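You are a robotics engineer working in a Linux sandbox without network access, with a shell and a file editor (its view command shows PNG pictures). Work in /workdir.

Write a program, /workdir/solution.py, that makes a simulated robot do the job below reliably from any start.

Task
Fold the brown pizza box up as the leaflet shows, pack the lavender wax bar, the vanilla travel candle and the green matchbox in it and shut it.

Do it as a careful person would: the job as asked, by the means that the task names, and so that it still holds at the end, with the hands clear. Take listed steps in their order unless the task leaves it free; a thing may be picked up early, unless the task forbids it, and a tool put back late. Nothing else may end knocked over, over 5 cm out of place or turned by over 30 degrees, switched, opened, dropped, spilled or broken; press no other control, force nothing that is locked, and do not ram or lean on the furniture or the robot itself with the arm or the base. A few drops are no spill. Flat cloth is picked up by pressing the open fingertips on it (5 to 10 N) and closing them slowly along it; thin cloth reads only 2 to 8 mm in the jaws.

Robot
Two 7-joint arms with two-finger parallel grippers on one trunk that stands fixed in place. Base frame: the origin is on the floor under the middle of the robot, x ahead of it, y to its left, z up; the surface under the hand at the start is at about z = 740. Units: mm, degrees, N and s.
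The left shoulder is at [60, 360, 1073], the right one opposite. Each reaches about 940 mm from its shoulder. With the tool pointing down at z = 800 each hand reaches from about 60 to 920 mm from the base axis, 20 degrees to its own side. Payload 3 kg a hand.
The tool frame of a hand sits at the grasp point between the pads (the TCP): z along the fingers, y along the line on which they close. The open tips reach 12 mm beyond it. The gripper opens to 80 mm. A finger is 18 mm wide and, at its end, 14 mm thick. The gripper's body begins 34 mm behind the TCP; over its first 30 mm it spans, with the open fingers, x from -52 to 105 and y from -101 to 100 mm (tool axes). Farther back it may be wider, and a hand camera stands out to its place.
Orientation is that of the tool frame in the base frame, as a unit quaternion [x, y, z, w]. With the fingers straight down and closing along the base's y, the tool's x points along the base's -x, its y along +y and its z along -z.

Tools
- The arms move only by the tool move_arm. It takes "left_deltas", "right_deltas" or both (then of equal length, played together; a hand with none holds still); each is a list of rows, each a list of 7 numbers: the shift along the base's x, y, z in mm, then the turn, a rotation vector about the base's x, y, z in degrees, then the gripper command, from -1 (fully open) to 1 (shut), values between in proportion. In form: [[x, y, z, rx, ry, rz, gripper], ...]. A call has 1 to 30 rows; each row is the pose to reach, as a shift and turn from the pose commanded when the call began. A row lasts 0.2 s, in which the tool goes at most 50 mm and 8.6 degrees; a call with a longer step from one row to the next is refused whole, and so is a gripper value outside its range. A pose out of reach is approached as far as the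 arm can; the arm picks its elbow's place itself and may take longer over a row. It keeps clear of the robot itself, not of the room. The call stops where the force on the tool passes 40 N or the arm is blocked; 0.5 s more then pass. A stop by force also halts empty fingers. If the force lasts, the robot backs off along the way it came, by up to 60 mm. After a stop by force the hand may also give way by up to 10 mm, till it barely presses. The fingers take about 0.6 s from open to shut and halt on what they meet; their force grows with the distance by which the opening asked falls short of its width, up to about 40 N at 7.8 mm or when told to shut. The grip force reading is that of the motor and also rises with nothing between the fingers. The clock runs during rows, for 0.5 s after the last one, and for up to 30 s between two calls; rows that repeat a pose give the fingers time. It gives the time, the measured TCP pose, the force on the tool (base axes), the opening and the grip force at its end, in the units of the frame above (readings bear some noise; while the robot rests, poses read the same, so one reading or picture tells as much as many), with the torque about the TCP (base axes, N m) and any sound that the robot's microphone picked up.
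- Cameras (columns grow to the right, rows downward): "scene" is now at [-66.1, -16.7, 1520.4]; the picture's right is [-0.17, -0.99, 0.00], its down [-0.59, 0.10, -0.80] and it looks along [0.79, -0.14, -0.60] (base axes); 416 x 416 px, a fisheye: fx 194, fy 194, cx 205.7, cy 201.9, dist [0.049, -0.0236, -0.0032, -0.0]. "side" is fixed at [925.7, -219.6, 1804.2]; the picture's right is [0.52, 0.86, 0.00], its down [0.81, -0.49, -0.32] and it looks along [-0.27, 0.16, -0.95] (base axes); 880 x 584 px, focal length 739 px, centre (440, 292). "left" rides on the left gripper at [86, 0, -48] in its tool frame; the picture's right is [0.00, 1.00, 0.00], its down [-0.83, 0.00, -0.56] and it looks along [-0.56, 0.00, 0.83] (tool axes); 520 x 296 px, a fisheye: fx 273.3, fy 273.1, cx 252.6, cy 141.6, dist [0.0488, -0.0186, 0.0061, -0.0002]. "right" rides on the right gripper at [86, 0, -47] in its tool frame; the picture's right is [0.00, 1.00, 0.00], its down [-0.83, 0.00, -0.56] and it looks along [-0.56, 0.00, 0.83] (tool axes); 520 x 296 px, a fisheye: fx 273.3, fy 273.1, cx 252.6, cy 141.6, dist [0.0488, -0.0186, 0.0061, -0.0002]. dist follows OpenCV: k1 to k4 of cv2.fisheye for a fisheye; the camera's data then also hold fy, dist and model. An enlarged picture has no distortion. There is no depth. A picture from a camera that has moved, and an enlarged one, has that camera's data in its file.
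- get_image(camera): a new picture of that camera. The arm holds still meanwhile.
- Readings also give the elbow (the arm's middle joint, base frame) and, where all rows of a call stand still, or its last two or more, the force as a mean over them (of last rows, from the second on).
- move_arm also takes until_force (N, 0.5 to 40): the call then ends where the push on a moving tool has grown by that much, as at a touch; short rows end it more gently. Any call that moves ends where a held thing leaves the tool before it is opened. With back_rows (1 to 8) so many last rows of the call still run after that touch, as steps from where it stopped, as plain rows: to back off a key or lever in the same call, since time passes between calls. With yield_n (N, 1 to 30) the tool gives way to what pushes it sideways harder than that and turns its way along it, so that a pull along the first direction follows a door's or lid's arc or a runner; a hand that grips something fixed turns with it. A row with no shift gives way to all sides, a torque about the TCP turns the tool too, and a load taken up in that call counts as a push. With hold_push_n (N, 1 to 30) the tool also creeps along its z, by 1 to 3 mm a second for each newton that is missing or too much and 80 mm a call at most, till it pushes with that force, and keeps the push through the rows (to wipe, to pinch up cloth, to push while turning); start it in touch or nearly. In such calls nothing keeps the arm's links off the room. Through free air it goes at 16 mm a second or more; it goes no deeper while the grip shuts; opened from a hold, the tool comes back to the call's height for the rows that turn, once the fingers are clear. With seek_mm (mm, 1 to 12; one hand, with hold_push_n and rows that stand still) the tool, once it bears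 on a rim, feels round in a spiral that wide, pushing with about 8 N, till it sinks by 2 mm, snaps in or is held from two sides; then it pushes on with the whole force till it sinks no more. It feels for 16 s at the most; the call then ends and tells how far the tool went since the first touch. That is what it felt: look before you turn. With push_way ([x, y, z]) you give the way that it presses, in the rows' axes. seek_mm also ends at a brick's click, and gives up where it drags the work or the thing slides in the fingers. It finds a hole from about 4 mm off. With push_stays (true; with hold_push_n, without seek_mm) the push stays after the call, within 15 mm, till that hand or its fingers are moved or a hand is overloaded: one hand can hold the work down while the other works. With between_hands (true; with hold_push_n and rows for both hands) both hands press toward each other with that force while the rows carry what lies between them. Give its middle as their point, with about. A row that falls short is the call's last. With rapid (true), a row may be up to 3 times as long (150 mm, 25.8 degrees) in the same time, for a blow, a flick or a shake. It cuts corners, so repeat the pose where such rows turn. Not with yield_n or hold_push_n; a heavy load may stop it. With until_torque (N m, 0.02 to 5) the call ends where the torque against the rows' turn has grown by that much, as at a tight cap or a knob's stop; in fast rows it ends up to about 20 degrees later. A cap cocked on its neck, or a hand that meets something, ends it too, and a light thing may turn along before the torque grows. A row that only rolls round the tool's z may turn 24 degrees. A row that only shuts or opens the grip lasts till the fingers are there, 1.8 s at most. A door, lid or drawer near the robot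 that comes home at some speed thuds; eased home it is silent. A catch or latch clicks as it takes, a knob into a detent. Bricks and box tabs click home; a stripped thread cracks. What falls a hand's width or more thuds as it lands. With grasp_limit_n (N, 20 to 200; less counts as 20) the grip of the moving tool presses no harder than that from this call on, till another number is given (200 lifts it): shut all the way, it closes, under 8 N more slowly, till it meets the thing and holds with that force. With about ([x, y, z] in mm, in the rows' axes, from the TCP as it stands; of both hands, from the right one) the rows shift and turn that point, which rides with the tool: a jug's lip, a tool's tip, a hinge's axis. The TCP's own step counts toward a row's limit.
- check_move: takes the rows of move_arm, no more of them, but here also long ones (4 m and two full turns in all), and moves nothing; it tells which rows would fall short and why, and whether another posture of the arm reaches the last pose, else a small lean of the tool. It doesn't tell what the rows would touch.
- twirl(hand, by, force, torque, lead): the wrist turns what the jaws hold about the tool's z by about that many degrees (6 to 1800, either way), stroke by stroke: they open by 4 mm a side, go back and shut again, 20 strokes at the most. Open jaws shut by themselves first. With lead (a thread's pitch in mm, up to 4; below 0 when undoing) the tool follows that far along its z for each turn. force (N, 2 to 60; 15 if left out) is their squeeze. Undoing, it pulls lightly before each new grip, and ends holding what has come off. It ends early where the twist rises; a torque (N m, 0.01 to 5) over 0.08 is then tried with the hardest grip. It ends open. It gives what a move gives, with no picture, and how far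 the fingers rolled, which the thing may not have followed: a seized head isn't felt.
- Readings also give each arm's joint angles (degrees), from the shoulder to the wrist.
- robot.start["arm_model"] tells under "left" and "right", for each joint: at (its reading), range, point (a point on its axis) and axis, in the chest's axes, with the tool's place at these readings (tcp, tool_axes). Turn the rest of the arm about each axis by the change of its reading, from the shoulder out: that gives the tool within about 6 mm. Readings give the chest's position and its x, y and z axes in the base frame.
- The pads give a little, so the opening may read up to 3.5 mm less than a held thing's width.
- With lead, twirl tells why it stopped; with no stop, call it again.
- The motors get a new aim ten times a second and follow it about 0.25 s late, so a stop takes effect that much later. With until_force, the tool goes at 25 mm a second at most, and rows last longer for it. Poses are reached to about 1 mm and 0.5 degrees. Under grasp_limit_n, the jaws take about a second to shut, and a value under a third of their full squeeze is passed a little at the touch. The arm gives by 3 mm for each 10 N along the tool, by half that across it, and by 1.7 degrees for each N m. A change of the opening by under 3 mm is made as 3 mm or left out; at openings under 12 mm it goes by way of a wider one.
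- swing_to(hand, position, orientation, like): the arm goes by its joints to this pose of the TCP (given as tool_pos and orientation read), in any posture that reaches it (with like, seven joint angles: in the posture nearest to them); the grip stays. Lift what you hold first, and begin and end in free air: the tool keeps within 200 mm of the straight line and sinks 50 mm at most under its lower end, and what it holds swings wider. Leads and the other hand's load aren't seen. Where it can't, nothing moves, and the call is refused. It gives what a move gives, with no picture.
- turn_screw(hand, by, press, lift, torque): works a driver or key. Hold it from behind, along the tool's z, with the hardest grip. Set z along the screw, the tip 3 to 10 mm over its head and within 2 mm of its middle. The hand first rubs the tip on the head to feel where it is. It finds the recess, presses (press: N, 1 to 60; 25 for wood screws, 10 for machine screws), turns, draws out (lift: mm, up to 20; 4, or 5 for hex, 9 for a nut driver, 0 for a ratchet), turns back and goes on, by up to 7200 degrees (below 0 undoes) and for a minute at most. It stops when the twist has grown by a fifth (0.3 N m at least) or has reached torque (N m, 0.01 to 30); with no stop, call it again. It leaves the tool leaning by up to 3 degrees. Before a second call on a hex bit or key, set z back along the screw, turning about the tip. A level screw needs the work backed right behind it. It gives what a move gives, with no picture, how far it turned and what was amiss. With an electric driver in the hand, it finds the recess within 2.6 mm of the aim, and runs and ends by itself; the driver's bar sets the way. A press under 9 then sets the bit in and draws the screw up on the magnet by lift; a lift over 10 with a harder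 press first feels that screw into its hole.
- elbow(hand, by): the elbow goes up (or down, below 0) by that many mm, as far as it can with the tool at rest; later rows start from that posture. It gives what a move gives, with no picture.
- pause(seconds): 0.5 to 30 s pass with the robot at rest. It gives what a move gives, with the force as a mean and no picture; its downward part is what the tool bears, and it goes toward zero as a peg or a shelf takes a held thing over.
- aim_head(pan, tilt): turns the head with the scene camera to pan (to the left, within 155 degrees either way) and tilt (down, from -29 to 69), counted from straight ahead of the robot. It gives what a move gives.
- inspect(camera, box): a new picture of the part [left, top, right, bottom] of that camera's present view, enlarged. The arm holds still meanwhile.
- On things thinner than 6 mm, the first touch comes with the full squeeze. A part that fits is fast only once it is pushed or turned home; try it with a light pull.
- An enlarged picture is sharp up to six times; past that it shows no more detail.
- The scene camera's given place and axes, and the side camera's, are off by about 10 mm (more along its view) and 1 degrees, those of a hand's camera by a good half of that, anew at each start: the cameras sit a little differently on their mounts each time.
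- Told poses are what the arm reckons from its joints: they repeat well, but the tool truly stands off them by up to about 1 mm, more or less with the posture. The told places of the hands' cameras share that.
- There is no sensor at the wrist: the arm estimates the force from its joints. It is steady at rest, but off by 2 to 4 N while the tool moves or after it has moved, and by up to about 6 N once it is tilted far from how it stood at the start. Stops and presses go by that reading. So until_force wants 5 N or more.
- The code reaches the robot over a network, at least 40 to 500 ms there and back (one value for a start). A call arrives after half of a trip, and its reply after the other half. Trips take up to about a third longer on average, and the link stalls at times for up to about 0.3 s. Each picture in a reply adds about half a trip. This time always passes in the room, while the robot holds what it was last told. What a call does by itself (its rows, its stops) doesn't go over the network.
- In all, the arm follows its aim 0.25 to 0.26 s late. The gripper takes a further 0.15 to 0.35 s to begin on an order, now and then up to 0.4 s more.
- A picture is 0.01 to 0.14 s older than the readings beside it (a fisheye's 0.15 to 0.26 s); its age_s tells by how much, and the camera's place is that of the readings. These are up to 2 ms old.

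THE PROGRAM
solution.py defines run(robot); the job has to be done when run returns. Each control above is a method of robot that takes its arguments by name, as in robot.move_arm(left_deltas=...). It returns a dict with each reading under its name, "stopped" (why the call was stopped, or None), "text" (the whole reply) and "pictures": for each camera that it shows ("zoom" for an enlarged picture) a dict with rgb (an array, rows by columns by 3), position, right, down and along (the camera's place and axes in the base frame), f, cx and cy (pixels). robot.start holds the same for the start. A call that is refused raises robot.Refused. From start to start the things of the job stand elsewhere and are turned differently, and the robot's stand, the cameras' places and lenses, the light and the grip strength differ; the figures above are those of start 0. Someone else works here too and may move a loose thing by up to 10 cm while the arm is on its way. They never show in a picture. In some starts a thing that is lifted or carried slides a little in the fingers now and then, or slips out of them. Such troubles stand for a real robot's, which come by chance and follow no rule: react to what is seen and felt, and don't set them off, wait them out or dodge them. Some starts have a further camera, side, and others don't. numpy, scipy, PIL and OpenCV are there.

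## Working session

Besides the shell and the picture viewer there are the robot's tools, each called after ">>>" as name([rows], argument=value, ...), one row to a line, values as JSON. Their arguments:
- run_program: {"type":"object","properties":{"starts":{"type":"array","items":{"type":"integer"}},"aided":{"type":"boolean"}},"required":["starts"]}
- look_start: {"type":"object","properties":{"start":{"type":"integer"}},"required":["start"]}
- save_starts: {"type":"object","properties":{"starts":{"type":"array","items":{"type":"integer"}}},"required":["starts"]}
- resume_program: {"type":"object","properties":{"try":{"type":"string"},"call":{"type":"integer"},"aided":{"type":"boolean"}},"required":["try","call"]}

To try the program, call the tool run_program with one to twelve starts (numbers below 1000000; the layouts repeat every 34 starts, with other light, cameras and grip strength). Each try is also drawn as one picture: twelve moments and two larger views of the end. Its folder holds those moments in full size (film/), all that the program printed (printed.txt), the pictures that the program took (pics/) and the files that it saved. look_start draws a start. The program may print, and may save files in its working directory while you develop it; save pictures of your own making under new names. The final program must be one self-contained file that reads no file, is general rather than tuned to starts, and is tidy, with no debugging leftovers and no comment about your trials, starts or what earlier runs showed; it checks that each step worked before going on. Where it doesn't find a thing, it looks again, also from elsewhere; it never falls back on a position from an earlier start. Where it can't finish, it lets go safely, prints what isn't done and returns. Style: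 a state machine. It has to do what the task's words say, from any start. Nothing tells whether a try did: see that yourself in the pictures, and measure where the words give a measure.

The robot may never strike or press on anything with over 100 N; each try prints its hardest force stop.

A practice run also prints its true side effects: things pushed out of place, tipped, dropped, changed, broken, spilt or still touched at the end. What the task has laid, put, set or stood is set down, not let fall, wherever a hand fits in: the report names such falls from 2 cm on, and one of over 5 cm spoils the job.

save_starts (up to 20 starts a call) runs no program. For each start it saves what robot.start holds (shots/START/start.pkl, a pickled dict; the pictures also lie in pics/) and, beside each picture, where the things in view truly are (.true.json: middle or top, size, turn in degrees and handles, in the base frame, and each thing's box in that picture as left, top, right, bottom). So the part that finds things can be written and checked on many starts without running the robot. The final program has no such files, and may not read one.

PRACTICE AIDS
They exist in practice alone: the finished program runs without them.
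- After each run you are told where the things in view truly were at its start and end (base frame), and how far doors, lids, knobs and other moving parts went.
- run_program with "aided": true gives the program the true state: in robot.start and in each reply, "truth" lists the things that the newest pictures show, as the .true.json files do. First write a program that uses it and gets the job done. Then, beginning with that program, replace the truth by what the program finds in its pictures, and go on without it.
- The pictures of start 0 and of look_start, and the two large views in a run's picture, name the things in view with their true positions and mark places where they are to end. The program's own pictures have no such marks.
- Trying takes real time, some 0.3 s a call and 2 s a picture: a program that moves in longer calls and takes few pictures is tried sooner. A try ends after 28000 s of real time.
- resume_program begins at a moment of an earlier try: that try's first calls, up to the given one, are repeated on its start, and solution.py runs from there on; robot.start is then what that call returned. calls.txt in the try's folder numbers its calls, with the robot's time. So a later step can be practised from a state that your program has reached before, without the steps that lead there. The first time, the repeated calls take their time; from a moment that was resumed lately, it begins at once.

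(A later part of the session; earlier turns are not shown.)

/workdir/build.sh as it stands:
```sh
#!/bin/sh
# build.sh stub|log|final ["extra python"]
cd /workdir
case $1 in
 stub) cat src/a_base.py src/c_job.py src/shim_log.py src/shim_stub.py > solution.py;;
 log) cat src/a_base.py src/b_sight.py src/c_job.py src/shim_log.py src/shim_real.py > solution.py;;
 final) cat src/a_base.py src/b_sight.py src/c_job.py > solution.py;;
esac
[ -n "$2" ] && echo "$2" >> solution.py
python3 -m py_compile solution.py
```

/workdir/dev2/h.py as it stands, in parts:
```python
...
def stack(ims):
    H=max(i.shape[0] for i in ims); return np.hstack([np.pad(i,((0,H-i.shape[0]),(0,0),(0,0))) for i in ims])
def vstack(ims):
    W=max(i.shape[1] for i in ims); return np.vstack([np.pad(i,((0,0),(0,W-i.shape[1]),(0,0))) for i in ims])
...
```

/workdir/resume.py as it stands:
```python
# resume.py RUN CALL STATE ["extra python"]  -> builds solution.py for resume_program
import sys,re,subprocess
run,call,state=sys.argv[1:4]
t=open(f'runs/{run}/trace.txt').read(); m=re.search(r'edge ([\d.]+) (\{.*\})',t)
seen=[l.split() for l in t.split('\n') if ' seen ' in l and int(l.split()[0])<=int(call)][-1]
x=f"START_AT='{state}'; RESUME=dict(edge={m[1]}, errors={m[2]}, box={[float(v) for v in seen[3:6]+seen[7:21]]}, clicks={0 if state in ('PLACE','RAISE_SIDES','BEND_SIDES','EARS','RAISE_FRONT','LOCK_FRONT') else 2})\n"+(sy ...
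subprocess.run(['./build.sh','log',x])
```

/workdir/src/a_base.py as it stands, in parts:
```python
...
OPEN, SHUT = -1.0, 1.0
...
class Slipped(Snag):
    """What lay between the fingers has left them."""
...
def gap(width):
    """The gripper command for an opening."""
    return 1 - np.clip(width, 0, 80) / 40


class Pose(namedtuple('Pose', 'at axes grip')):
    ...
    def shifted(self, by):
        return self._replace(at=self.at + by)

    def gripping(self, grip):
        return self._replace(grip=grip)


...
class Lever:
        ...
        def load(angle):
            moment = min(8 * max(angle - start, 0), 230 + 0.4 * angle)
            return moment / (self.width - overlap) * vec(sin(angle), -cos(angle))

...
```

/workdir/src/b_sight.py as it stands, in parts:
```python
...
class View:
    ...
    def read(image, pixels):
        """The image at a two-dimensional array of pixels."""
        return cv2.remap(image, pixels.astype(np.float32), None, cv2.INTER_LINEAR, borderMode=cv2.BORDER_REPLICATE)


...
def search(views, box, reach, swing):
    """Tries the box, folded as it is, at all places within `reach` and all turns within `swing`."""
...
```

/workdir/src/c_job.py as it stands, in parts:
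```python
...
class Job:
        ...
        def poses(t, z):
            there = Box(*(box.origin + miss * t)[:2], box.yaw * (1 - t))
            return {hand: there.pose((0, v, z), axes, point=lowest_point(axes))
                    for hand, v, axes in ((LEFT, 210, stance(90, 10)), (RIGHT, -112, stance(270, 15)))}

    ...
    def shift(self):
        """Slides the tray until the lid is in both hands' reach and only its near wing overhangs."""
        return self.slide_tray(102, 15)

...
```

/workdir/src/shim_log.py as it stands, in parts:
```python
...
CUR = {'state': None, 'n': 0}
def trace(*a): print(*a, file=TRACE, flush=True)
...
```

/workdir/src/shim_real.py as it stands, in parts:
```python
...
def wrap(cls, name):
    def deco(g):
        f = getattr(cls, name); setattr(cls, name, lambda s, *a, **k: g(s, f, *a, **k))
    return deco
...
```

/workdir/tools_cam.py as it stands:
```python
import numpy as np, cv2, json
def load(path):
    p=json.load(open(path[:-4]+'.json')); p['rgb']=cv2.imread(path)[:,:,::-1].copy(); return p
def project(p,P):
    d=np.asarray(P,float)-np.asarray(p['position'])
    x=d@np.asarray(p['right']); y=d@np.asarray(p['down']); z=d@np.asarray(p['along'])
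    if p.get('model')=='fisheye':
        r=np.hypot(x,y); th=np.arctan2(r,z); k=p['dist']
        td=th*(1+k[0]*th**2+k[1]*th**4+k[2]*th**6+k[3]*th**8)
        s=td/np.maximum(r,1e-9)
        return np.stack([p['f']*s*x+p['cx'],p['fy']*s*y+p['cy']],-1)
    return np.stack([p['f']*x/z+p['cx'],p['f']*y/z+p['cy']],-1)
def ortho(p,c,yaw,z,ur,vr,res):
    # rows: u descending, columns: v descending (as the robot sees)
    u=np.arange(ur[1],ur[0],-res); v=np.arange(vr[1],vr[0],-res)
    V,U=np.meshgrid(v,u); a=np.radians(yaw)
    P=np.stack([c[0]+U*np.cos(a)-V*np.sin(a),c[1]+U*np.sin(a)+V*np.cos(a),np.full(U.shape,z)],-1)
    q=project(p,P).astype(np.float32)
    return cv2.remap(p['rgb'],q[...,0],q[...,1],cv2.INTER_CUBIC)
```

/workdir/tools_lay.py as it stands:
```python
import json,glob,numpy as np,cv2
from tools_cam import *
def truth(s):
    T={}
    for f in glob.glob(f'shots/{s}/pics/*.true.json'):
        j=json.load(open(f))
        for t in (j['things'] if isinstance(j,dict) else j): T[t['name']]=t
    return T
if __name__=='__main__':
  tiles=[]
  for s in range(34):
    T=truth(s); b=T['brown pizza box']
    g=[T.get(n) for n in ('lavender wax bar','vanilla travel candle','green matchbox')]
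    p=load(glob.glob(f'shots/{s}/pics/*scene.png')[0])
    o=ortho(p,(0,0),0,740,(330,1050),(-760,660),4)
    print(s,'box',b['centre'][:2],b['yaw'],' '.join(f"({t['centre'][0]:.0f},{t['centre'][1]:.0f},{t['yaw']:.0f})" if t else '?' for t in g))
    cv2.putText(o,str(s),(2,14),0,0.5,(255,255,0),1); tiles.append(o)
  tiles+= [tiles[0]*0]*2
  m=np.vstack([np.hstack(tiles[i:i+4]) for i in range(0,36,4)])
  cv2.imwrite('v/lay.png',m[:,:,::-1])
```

>>> resume_program(try="071_start21", call=586, aided=true)

```text
start 21: the program ran to its end; ended at 1045 s after 36 calls; force stops 0; side effects: none; picture: runs/073_start21/film.png
truly, at the start (base frame, mm): brown pizza box middle [641.0, -113.0, 741.0], turned 11.0 degrees; lavender wax bar middle [703.0, -373.0, 749.0], turned 15.0 degrees; brown pizza box inside top [641.0, -111.0, 743.0], turned 11.0 degrees; vanilla travel candle middle [543.0, -348.0, 751.0], turned 96.0 degrees; green matchbox middle [816.0, -238.0, 748.0], turned -147.0 degrees; brown pizza box left front ear middle [559.0, -243.0, 741.0], turned to -0.0 degrees (shut 90.0, open 0.0); brown pizza box back wall middle [620.0, -4.0, 741.0], turned to -0.0 degrees (shut 90.0, open 0.0); brown pizza box lid middle [600.0, 99.0, 741.0], turned to 0.0 degrees (shut 90.0, open 0.0); brown pizza box left back ear middle [516.0, -25.0, 741.0], turned to 0.0 degrees (shut 90.0, open 0.0); brown pizza box left lid wing middle [505.0, 84.0, 741.0], turned to 0.0 degrees (shut 90.0, open 0.0); brown pizza box right back ear middle [723.0, 15.0, 741.0], turned to 0.0 degrees (shut 90.0, open 0.0); brown pizza box right lid wing middle [693.0, 121.0, 741.0], turned to 0.0 degrees (shut 90.0, open 0.0); brown pizza box left side middle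 [537.0, -133.0, 741.0], turned to 0.0 degrees (shut 90.0, open 0.0); brown pizza box inner wall middle [673.0, -275.0, 741.0], turned to 0.0 degrees (shut 90.0, open 0.0); brown pizza box wall top middle [667.0, -249.0, 741.0], turned to -0.0 degrees (shut 90.0, open 0.0); brown pizza box lid flap middle [580.0, 198.0, 741.0], turned to 0.0 degrees (shut 90.0, open 0.0)
truly, at the end (base frame, mm): brown pizza box middle [617.0, 49.0, 741.0], turned -3.0 degrees; lavender wax bar middle [648.0, 57.0, 752.0], turned 87.0 degrees; brown pizza box inside top [617.0, 51.0, 743.0], turned -3.0 degrees; vanilla travel candle middle [582.0, 27.0, 754.0], turned 8.0 degrees; green matchbox middle [587.0, 89.0, 751.0], turned -93.0 degrees; brown pizza box wall top middle [612.0, -34.0, 790.0], turned to 88.0 degrees (shut 90.0, open 0.0); brown pizza box lid flap middle [613.0, -26.0, 772.0], turned to 87.4 degrees (shut 90.0, open 0.0); brown pizza box front wall middle [612.0, -38.0, 766.0], turned to 89.4 degrees (shut 90.0, open 0.0); brown pizza box inner wall middle [613.0, -30.0, 766.0], turned to 91.2 degrees (shut 90.0, open 0.0); brown pizza box lid middle [618.0, 56.0, 790.0], turned to 92.1 degrees (shut 90.0, open 0.0); brown pizza box back wall middle [622.0, 137.0, 766.0], turned to 87.3 degrees (shut 90.0, open 0.0); brown pizza box left back ear middle [567.0, 136.0, 766.0], turned to 89.4 degrees (shut 90.0, open 0.0); brown pizza box right back ear middle [677.0, 129.0, 766.0], turned to 89.4 degrees (shut 90.0, open 0.0); brown pizza box right lid wing middle [692.0, 49.0, 772.0], turned to 95.3 degrees (shut 90.0, open 0.0); brown pizza box right side middle [699.0, 44.0, 766.0], turned to 89.1 degrees (shut 90.0, open 0.0); brown pizza box left lid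 wing middle [542.0, 57.0, 772.0], turned to 93.8 degrees (shut 90.0, open 0.0)
truly, parts that move: brown pizza box left front ear turns from 90 (shut) to 0 (open) degrees: -0 at the start, -0 to -0 on the way, -0 at the end; brown pizza box back wall turns from 90 (shut) to 0 (open) degrees: -0 at the start, -0 to 90.5 on the way, 87.3 at the end; brown pizza box lid turns from 90 (shut) to 0 (open) degrees: 0 at the start, -0.5 to 92.1 on the way, 92.1 at the end; brown pizza box left back ear turns from 90 (shut) to 0 (open) degrees: 0 at the start, 0 to 90.6 on the way, 89.4 at the end; brown pizza box left lid wing turns from 90 (shut) to 0 (open) degrees: 0 at the start, 0 to 94 on the way, 93.8 at the end; brown pizza box right back ear turns from 90 (shut) to 0 (open) degrees: 0 at the start, 0 to 90.4 on the way, 89.4 at the end; brown pizza box right lid wing turns from 90 (shut) to 0 (open) degrees: 0 at the start, 0 to 95.5 on the way, 95.3 at the end; brown pizza box left side turns from 90 (shut) to 0 (open) degrees: 0 at the start, 0 to 89.1 on the way, 89.1 at the end
```

```bash
cd /workdir; cut -c1-150 runs/073_start21/trace.txt; python3 tools_log.py 073:21 14 32 left,right,box,"back wall",lid,flap | cut -c1-220; python3 resume.py 071_start21 614 SHUT_LID
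```

```text
36 SHUT_LID seen 616.3 48.9 -3.1 | 91 90 88 89 86 90 88 85 90 99 94 71 86 91 1.4s (np.float64(0.9852271792902122), [])
36          true 617.0 49.0 -3.0 | 89 89 89 89 0 0 89 88 91 94 95 87 87 92
calls 36 seconds 80 MB 115
14 swing_li:1421 l 28.2,109.0,177.9 F 2,-1,3 w0 r -25.9,-71.3,133.8 F -0,-0,1 w0 |0,0,1 y0 t0 |90 |52 |70  
15 shut_lid:1381 l 27.8,70.9,77.0 F 1,0,3 w80 r -25.8,-71.2,133.5 F -1,0,1 w0 |0,0,1 y0 t0 |90 |52 |72  
16 shut_lid:1382 l 28.0,60.6,66.6 F 2,-1,3 w80 r -25.8,-71.1,133.5 F -1,0,1 w0 |0,0,1 y0 t0 |90 |52 |73  
17 shut_lid:1386 l 28.0,60.8,66.8 F 2,-1,3 w80 r -25.8,-71.1,133.5 F -1,0,1 w0 |0,0,1 y0 t0 |90 |52 |73  
18 shut_lid:1390 l 28.3,56.9,62.9 F 2,1,4 w80 r -26.5,-77.1,110.1 F -2,-1,1 w0 |1,1,1 y-1 t0 |90 |59 |81  
19 shut_lid:1390 l 28.2,54.7,58.9 F 2,1,3 w80 r -26.3,-76.6,90.6 F -1,-2,2 w0 |1,2,1 y-1 t0 |90 |67 |92  
20 shut_lid:1390 l 29.2,53.5,56.3 F 1,4,3 w80 r -26.2,-74.5,75.9 F -1,-3,1 w0 |1,2,1 y-2 t0 |90 |72 |104  
21 shut_lid:1390 l 28.6,52.2,53.2 F 1,4,4 w80 r -26.0,-75.5,61.7 F -2,-3,2 w0 |0,3,1 y-3 t0 |90 |77 |105  
22 shut_lid:1390 l 28.4,51.1,51.0 F 3,2,5 w80 r -25.4,-79.5,52.5 F -1,-4,4 w0 |0,3,1 y-3 t0 |90 |80 |96  
23 shut_lid:1392 l 28.0,50.3,50.5 F 2,1,5 w80 r -26.2,-94.3,55.2 F -1,0,1 w0 |-1,2,1 y-3 t0 |90 |81 |95  
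24 shut_lid:1393 l 28.2,49.4,47.0 F 2,0,4 w80 r -26.1,-94.3,55.1 F -2,0,0 w0 |-1,-1,1 y-3 t0 |87 |89 |90  
25 shut_lid:1396 l 28.1,49.9,44.9 F 1,-0,2 w80 r -26.1,-94.3,55.0 F -1,-0,-0 w0 |-1,-1,1 y-3 t0 |87 |92 |87  
26 shut_lid:1397 l 28.1,49.0,45.0 F 1,-0,2 w80 r -26.1,-94.3,55.1 F -1,-0,0 w0 |-1,-1,1 y-3 t0 |87 |92 |87  
27 shut_lid:1398 l 28.5,49.8,49.0 F 2,-1,2 w80 r -26.1,-94.5,55.1 F -2,-0,1 w0 |-1,-1,1 y-3 t0 |87 |92 |87  
28 shut_lid:1399 l 28.0,60.7,53.1 F 2,-1,1 w80 r -26.0,-94.3,55.1 F -2,0,1 w0 |-1,-1,1 y-3 t0 |87 |92 |87  
29 shut_lid:1400 l 28.7,109.7,170.5 F 2,0,1 w80 r -25.0,-150.7,150.5 F -0,-0,1 w0 |-1,-1,1 y-3 t0 |87 |92 |87  
30 clear_ha:948 l 28.1,122.6,219.4 F 1,-0,1 w80 r -25.4,-173.9,219.8 F -2,-0,2 w0 |-1,-1,1 y-3 t0 |87 |92 |87  
31 raise_el:297 l 27.8,123.5,219.3 F 1,-1,2 w80 r -25.5,-173.9,219.8 F -2,-0,2 w0 |-1,-1,1 y-3 t0 |87 |92 |87  
```

>>> resume_program(try="071_start21", call=614, aided=true)

```text
start 21: the program ran to its end; ended at 1087 s after 26 calls; force stops 0; side effects: none; picture: runs/074_start21/film.png
truly, at the start (base frame, mm): brown pizza box middle [641.0, -113.0, 741.0], turned 11.0 degrees; lavender wax bar middle [703.0, -373.0, 749.0], turned 15.0 degrees; brown pizza box inside top [641.0, -111.0, 743.0], turned 11.0 degrees; vanilla travel candle middle [543.0, -348.0, 751.0], turned 96.0 degrees; green matchbox middle [816.0, -238.0, 748.0], turned -147.0 degrees; brown pizza box left front ear middle [559.0, -243.0, 741.0], turned to -0.0 degrees (shut 90.0, open 0.0); brown pizza box back wall middle [620.0, -4.0, 741.0], turned to -0.0 degrees (shut 90.0, open 0.0); brown pizza box lid middle [600.0, 99.0, 741.0], turned to 0.0 degrees (shut 90.0, open 0.0); brown pizza box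 left back ear middle [516.0, -25.0, 741.0], turned to 0.0 degrees (shut 90.0, open 0.0); brown pizza box left lid wing middle [505.0, 84.0, 741.0], turned to 0.0 degrees (shut 90.0, open 0.0); brown pizza box right back ear middle [723.0, 15.0, 741.0], turned to 0.0 degrees (shut 90.0, open 0.0); brown pizza box right lid wing middle [693.0, 121.0, 741.0], turned to 0.0 degrees (shut 90.0, open 0.0); brown pizza box left side middle [537.0, -133.0, 741.0], turned to 0.0 degrees (shut 90.0, open 0.0); brown pizza box inner wall middle [673.0, -275.0, 741.0], turned to 0.0 degrees (shut 90.0, open 0.0); brown pizza box wall top middle [667.0, -249.0, 741.0], turned to -0.0 degrees (shut 90.0, open 0.0); brown pizza box lid flap middle [580.0, 198.0, 741.0], turned to 0.0 degrees (shut 90.0, open 0.0)
truly, at the end (base frame, mm): brown pizza box middle [617.0, 47.0, 741.0], turned -4.0 degrees; lavender wax bar middle [648.0, 56.0, 752.0], turned 86.0 degrees; brown pizza box inside top [617.0, 49.0, 743.0], turned -4.0 degrees; vanilla travel candle middle [582.0, 26.0, 754.0], turned 7.0 degrees; green matchbox middle [587.0, 88.0, 751.0], turned -94.0 degrees; brown pizza box wall top middle [611.0, -36.0, 790.0], turned to 87.9 degrees (shut 90.0, open 0.0); brown pizza box lid flap middle [612.0, -28.0, 773.0], turned to 87.7 degrees (shut 90.0, open 0.0); brown pizza box front wall middle [611.0, -39.0, 766.0], turned to 89.4 degrees (shut 90.0, open 0.0); brown pizza box inner wall middle [611.0, -32.0, 766.0], turned to 91.2 degrees (shut 90.0, open 0.0); brown pizza box lid middle [617.0, 55.0, 791.0], turned to 91.7 degrees (shut 90.0, open 0.0); brown pizza box back wall middle [623.0, 135.0, 766.0], turned to 87.3 degrees (shut 90.0, open 0.0); brown pizza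 box left back ear middle [568.0, 135.0, 766.0], turned to 89.4 degrees (shut 90.0, open 0.0); brown pizza box right back ear middle [677.0, 127.0, 766.0], turned to 89.4 degrees (shut 90.0, open 0.0); brown pizza box right lid wing middle [692.0, 46.0, 772.0], turned to 95.0 degrees (shut 90.0, open 0.0); brown pizza box right side middle [699.0, 42.0, 766.0], turned to 89.1 degrees (shut 90.0, open 0.0); brown pizza box left lid wing middle [542.0, 56.0, 772.0], turned to 93.6 degrees (shut 90.0, open 0.0)
truly, parts that move: brown pizza box left front ear turns from 90 (shut) to 0 (open) degrees: -0 at the start, -0 to -0 on the way, -0 at the end; brown pizza box back wall turns from 90 (shut) to 0 (open) degrees: -0 at the start, -0 to 90.6 on the way, 87.3 at the end; brown pizza box lid turns from 90 (shut) to 0 (open) degrees: 0 at the start, -0.5 to 91.7 on the way, 91.7 at the end; brown pizza box left back ear turns from 90 (shut) to 0 (open) degrees: 0 at the start, 0 to 90.6 on the way, 89.4 at the end; brown pizza box left lid wing turns from 90 (shut) to 0 (open) degrees: 0 at the start, 0 to 94 on the way, 93.6 at the end; brown pizza box right back ear turns from 90 (shut) to 0 (open) degrees: 0 at the start, 0 to 90.4 on the way, 89.4 at the end; brown pizza box right lid wing turns from 90 (shut) to 0 (open) degrees: 0 at the start, 0 to 95.5 on the way, 95 at the end; brown pizza box left side turns from 90 (shut) to 0 (open) degrees: 0 at the start, 0 to 89.1 on the way, 89.1 at the end
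```

```bash
cd /workdir; cut -c1-150 runs/074_start21/trace.txt; python3 tools_log.py 074:21 6 32 left,right,box,"back wall",lid,flap | cut -c1-220
```

```text
26 SHUT_LID seen 617.0 46.5 -3.9 | 90 91 88 89 86 90 89 85 90 98 95 57 86 93 1.3s (np.float64(0.901220469863247), [])
26          true 617.0 47.0 -4.0 | 89 89 89 89 0 0 89 88 91 94 95 88 87 92
calls 26 seconds 48 MB 115
7 shut_lid:1380 l -10.4,251.4,268.4 F 2,-1,1 w80 r -24.7,-100.7,68.0 F -1,1,1 w0 |0,0,1 y-2 t0 |86 |80 |88  
8 shut_lid:1381 l 28.5,62.3,65.2 F 1,0,3 w80 r -25.2,-100.2,68.4 F -2,-1,1 w0 |0,0,1 y-2 t0 |86 |80 |88  
9 shut_lid:1382 l 28.6,51.5,54.4 F 1,0,4 w80 r -25.0,-100.4,68.4 F -1,-1,1 w0 |0,-1,1 y-2 t0 |88 |77 |62  
10 shut_lid:1386 l 28.8,52.8,54.1 F 1,3,3 w80 r -24.9,-75.6,63.8 F -2,-3,1 w0 |0,-1,1 y-2 t0 |86 |79 |105  
11 shut_lid:1390 l 29.3,52.3,52.6 F 2,4,3 w80 r -25.2,-76.3,61.7 F -1,-4,1 w0 |-1,-0,1 y-3 t0 |86 |82 |103  
12 shut_lid:1390 l 29.0,51.3,50.1 F 1,3,4 w80 r -24.1,-79.8,53.7 F -3,-3,4 w0 |-1,1,1 y-4 t0 |88 |84 |93  
13 shut_lid:1392 l 28.9,50.0,50.0 F 2,-0,3 w80 r -25.5,-94.4,54.9 F -3,1,0 w0 |-2,-0,1 y-4 t0 |87 |84 |92  
14 shut_lid:1393 l 28.8,49.6,47.9 F 2,-0,3 w80 r -25.4,-94.3,55.1 F -3,1,0 w0 |-2,-1,1 y-4 t0 |87 |89 |90  
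15 shut_lid:1396 l 29.1,49.5,45.2 F 0,-0,4 w80 r -25.5,-94.3,55.1 F -3,1,0 w0 |-2,-1,1 y-4 t0 |87 |92 |88  
16 shut_lid:1397 l 29.1,49.5,45.0 F 0,-0,3 w80 r -25.4,-94.3,55.1 F -3,1,0 w0 |-2,-1,1 y-4 t0 |87 |92 |88  
17 shut_lid:1398 l 28.8,49.3,48.5 F 1,-1,1 w80 r -25.3,-94.4,55.0 F -3,1,0 w0 |-2,-2,1 y-4 t0 |87 |92 |88  
18 shut_lid:1399 l 28.6,59.4,53.3 F 1,-1,2 w80 r -25.4,-94.3,55.1 F -3,1,0 w0 |-2,-2,1 y-4 t0 |87 |92 |88  
19 shut_lid:1400 l 27.7,110.8,170.1 F 1,-1,2 w80 r -24.3,-150.9,151.3 F -3,0,-0 w0 |-2,-2,1 y-4 t0 |87 |92 |88  
20 clear_ha:948 l 28.8,123.3,218.0 F 2,-2,1 w80 r -24.7,-174.6,220.2 F -2,-0,-0 w0 |-2,-2,1 y-4 t0 |87 |92 |88  
21 raise_el:297 l 28.5,123.1,218.3 F 2,-1,2 w80 r -24.8,-173.9,220.4 F -2,-1,1 w0 |-2,-2,1 y-4 t0 |87 |92 |88  
22 raise_el:297 l 28.5,123.1,218.3 F 2,-1,2 w80 r -24.8,-173.9,220.4 F -2,-1,1 w0 |-2,-2,1 y-4 t0 |87 |92 |88  
23 clear_ha:951 l -9.9,249.5,268.5 F 1,-1,-1 w80 r 6.0,-190.0,267.9 F 2,-1,0 w80 |-2,-2,1 y-4 t0 |87 |92 |88  
```

```bash
cd /workdir; cat > dev2/t6.py <<'E'
import pickle,glob,sys,numpy as np
for d in sorted(sum([glob.glob(f'/workdir/runs/{p}*/log.pkl') for p in sys.argv[1:]],[])):
    L=pickle.load(open(d,'rb')); last={}
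    for r in L:
        for k,t in r['T'].items():
            if 'now' in t and 'pivot' in t and k.split()[-1] in 'side ear wall top wing flap lid'.split(): continue
            if k in('box','inside') or t['n']!=r['n'] or 'centre' not in t: continue
            c=np.array(t['centre'])
            if k in last and np.linalg.norm(c-last[k][0])>3 and not (r['state'] in('PACK','SHUT_LID') and k.split()[0] in('lavender','vanilla','green')):
                print(d.split('/')[-2],k[:28],r['state'],last[k][1],'->',r['n'],last[k][0],(c-last[k][0]).round(),'L',np.round(r.get('left_tool_pos',0)),'R',np.round(r.get('right_tool_pos',0)))
            last[k]=(c,r['n'])
E
python3 dev2/t6.py 065 067 070 071; python3 - <<'E'
import pickle
L=pickle.load(open('/workdir/runs/067_start3/log.pkl','rb'))
print({k:(t.get('centre'),t.get('size'),t.get('yaw')) for k,t in L[-1]['T'].items() if 'now' not in t or 'leaf' in k})
E
```

```text
065_start14 vanilla travel candle BACK_WALL 610 -> 611 [ 553. -214.  751.] [-10. -35.   0.] L [543.  31. 977.] R [ 416. -100.  786.]
065_start14 vanilla travel candle BACK_WALL 611 -> 612 [ 543. -249.  751.] [-2. -8.  0.] L [544.  31. 977.] R [ 404. -136.  926.]
067_start3 box leaflet WINGS 380 -> 381 [836. 293. 873.] [13.  0.  0.] L [684. 262. 762.] R [548. 182. 756.]
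067_start3 box leaflet WINGS 390 -> 391 [850. 293. 873.] [3. 1. 0.] L [690. 262. 762.] R [550. 184. 756.]
{'box': ([565.0, -13.0, 741.0], [163.0, 173.0, 3.0], -1.0), 'lavender wax bar': ([649.0, -343.0, 749.0], [100.0, 44.0, 18.0], 108.0), 'inside': (None, [136.0, 136.0], -1.0), 'vanilla travel candle': ([523.0, -347.0, 751.0], [54.0, 54.0, 21.0], 48.0), 'green matchbox': ([779.0, -101.0, 748.0], [56.0, 37.0, 17.0], 96.0), 'box leaflet': ([853.0, 294.0, 873.0], [420.0, 193.0, 265.0], -75.0)}
```

```bash
cd /workdir; python3 - <<'E'
from tools_lay import truth
import collections
names=collections.Counter()
for s in range(34):
    T=truth(s)
    for k in T:
        if not k.startswith('brown'): names[k]+=1
print(names)
T=truth(3)
for k,t in T.items():
    if not k.startswith('brown'): print(k,{a:b for a,b in t.items() if a not in('box','name')})
E
grep -h "  edge" runs/07[01]*/trace.txt | awk '{print $2}' | tr '\n' ' '; ls dev2
```

```text
Counter({'lavender wax bar': 34, 'vanilla travel candle': 34, 'green matchbox': 34})
lavender wax bar {'centre': [649.0, -343.0, 749.0], 'size': [100.0, 44.0, 18.0], 'yaw': 108.0, 'tilt': 0, 'foot_top_z': [740.0, 758.0]}
vanilla travel candle {'centre': [523.0, -347.0, 751.0], 'size': [54.0, 54.0, 21.0], 'yaw': 48.0, 'tilt': 0, 'foot_top_z': [740.0, 761.0]}
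green matchbox {'centre': [779.0, -101.0, 748.0], 'size': [56.0, 37.0, 17.0], 'yaw': 96.0, 'tilt': 0, 'foot_top_z': [740.0, 757.0]}
452.0 501.5 502.4 450.6 550.1 450.5 500.5 451.4 452.5 451.8 452.7 500.8 501.1 551.8 451.2 453.0 451.5 501.8 502.2 551.1 449.6 502.0 R_060_start28.pkl
R_065_start2.pkl
R_065_start5.pkl
cal.pkl
d1.py
h.py
k1.py
o1.txt
o2.txt
s.py
show.py
t1.py
t2.py
t3.py
t4.py
t5.py
t6.py
t7.py
t8.py
```

```bash
cd /workdir; cat > dev2/c1.py <<'E'
# clearance of the hands (from logs of each table edge) to every layout's goods
import sys,os; sys.path.insert(0,'/workdir'); os.chdir('/workdir')
import pickle,glob,numpy as np,re
from tools_lay import truth
from scipy.spatial.transform import Rotation as Rot
def grid(x,y,z,s=8): return np.stack(np.meshgrid(*[np.linspace(a,b,max(2,int((b-a)/s)+1)) for a,b in (x,y,z)]),-1).reshape(-1,3)
def hand(w): return np.vstack([grid((-9,9),(w/2,w/2+14),(-34,12)),grid((-9,9),(-w/2-14,-w/2),(-34,12)),grid((-32,32),(-100,100),(-70,-34),12),grid((-52,105),(-25,25),(-70,-34),12)])
edges={}
for d in glob.glob('runs/0[67]*_start*'):
    s=int(d.split('start')[1])%34
    if os.path.exists(d+'/trace.txt'):
        m=re.search(r'PLACE true|true (\d+)\.0 .*\n.*RAISE_SIDES seen',open(d+'/trace.txt').read())
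        if m and m[1]: edges[s]=451+50*round((int(m[1])-85-451)/50)
print(len(edges),edges)
ref={451:'071_start18',501:'071_start22',551:'071_start24'}; C={}
for e,d in ref.items():
    P=[];S=[]
    for r in pickle.load(open(f'runs/{d}/log.pkl','rb')):
        if r['state'] in('PACK','PLACE',None) or 'left_tool_pos' not in r: continue
        for h in('left','right'):
            if r[h+'_tool_pos'][2]<830:
                p=hand(r[h+'_opening'])@Rot.from_quat(r[h+'_orientation']).as_matrix().T+r[h+'_tool_pos']; p=p[p[:,2]<770]; P.append(p); S+=[r['state']+h[0]]*len(p)
    C[e]=np.vstack(P),S
for s in range(34):
    T=truth(s); out=[]
    for e in [edges[s]] if s in edges else ref:
        P,S=C[e]
        for k,t in T.items():
            if k.startswith('brown'): continue
            q=np.abs((P-t['centre'])@Rot.from_euler('z',t['yaw'],degrees=True).as_matrix())-np.array(t['size'])/2
            dd=np.linalg.norm(np.maximum(q,0),axis=1); i=dd.argmin()
            if dd[i]<45: out.append(f"{e} {k[:7]}{t['centre'][:2]} {dd[i]:.0f} {S[i]}")
    if out: print(s,out)
E
python3 dev2/c1.py
```

```text
15 {6: 451, 13: 551, 24: 551, 17: 501, 22: 501, 15: 451, 12: 451, 0: 451, 11: 501, 18: 451, 21: 501, 10: 501, 8: 451, 26: 451, 7: 451}
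14 ['451 vanilla[553.0, -214.0] 32 SHUT_LIDr', '501 vanilla[553.0, -214.0] 37 SHUT_LIDr']
16 ['551 green m[765.0, -158.0] 41 SHUT_LIDr']
17 ['501 vanilla[544.0, -216.0] 40 SHUT_LIDr']
19 ['451 vanilla[660.0, -177.0] 27 SHUT_LIDr', '451 green m[517.0, -181.0] 14 SHUT_LIDr', '501 vanilla[660.0, -177.0] 6 SHUT_LIDr', '501 green m[517.0, -181.0] 34 BEND_SIDESr', '551 vanilla[660.0, -177.0] 0 SHUT_LIDr']
23 ['451 lavende[662.0, -213.0] 45 SHUT_LIDr', '501 lavende[662.0, -213.0] 40 SHUT_LIDr', '551 lavende[662.0, -213.0] 33 SHUT_LIDr']
25 ['551 lavende[731.0, -216.0] 40 SHUT_LIDr']
28 ['551 green m[715.0, -224.0] 39 SHUT_LIDr']
31 ['551 green m[712.0, -202.0] 19 SHUT_LIDr']
```

```bash
cd /workdir; sed -i 's/slide_tray(102, 15/slide_tray(95, 15/' src/c_job.py; grep -n "slide_tray(9" src/c_job.py; cat >> src/shim_real.py <<'E'
DROPS = {}
@wrap(Job, 'carry')
def _(s, f, good, found):
    CUR['good'] = good; CUR['job'] = s; return f(s, good, found)
@wrap(Arms, 'move')
def _(s, f, hand, *poses, **k):
    drops = DROPS.get(CUR['good'].name.split()[0]) if 'good' in CUR else None
    if drops and CUR['state'] == 'PACK' and len(poses) == 2 and poses[0].grip == SHUT:
        box = CUR['job'].box; v = drops.pop(0); end = poses[1]
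        f(s, hand, poses[0], end.shifted(box.axes @ Y * (v - CUR['good'].spot[1])))
        f(s, hand, s.aims[hand].gripping(gap(CUR['good'].width + 14))); trace('  DROPPED', CUR['good'].name, v)
        raise Slipped('dropped on purpose')
    return f(s, hand, *poses, **k)
E
grep BACK_WALL runs/071_start22/trace.txt | cut -c1-100; python3 resume.py 071_start22 518 PACK "DROPS.update(lavender=[-105],vanilla=[-98],green=[-30]); STOP_AT='SHUT_LID'"
```

```text
386:        return self.slide_tray(95, 15)
392:                if not self.slide_tray(95, 15, 3):
410:        if not self.slide_tray(95, 15, 4):
493 BACK_WALL seen 613.2 49.3 0.1 | 90 91 87 89 87 90 91 90 90 95 98 62 -0 0 0.3s (np.float64(0.9748
518 BACK_WALL seen 614.0 49.3 -0.2 | 90 90 86 89 87 90 91 90 90 97 99 60 33 2 1.2s (np.float64(0.969
```

```bash
cd /workdir; ls; wc -l src/*.py solution.py; cat build.sh; cat resume.py
```

```text
__pycache__
build.sh
dev
dev2
mk.sh
pics
resume.py
runs
shots
solution.py
src
start0
tools_cam.py
tools_geo.py
tools_kin.py
tools_lay.py
tools_log.py
tools_looks.py
tools_mont.py
tools_near.py
tools_pry.py
tools_sum.py
v
   446 src/a_base.py
   388 src/b_sight.py
   602 src/c_job.py
    57 src/shim_log.py
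    52 src/shim_real.py
    53 src/shim_stub.py
  1547 solution.py
  3145 total
#!/bin/sh
# build.sh stub|log|final ["extra python"]
cd /workdir
case $1 in
 stub) cat src/a_base.py src/c_job.py src/shim_log.py src/shim_stub.py > solution.py;;
 log) cat src/a_base.py src/b_sight.py src/c_job.py src/shim_log.py src/shim_real.py > solution.py;;
 final) cat src/a_base.py src/b_sight.py src/c_job.py > solution.py;;
esac
[ -n "$2" ] && echo "$2" >> solution.py
python3 -m py_compile solution.py
# resume.py RUN CALL STATE ["extra python"]  -> builds solution.py for resume_program
import sys,re,subprocess
run,call,state=sys.argv[1:4]
t=open(f'runs/{run}/trace.txt').read(); m=re.search(r'edge ([\d.]+) (\{.*\})',t)
seen=[l.split() for l in t.split('\n') if ' seen ' in l and int(l.split()[0])<=int(call)][-1]
x=f"START_AT='{state}'; RESUME=dict(edge={m[1]}, errors={m[2]}, box={[float(v) for v in seen[3:6]+seen[7:21]]}, clicks={0 if state in ('PLACE','RAISE_SIDES','BEND_SIDES','EARS','RAISE_FRONT','LOCK_FRONT') else 2})\n"+(sys.argv[4] if len(sys.argv)>4 else '')
subprocess.run(['./build.sh','log',x])
```

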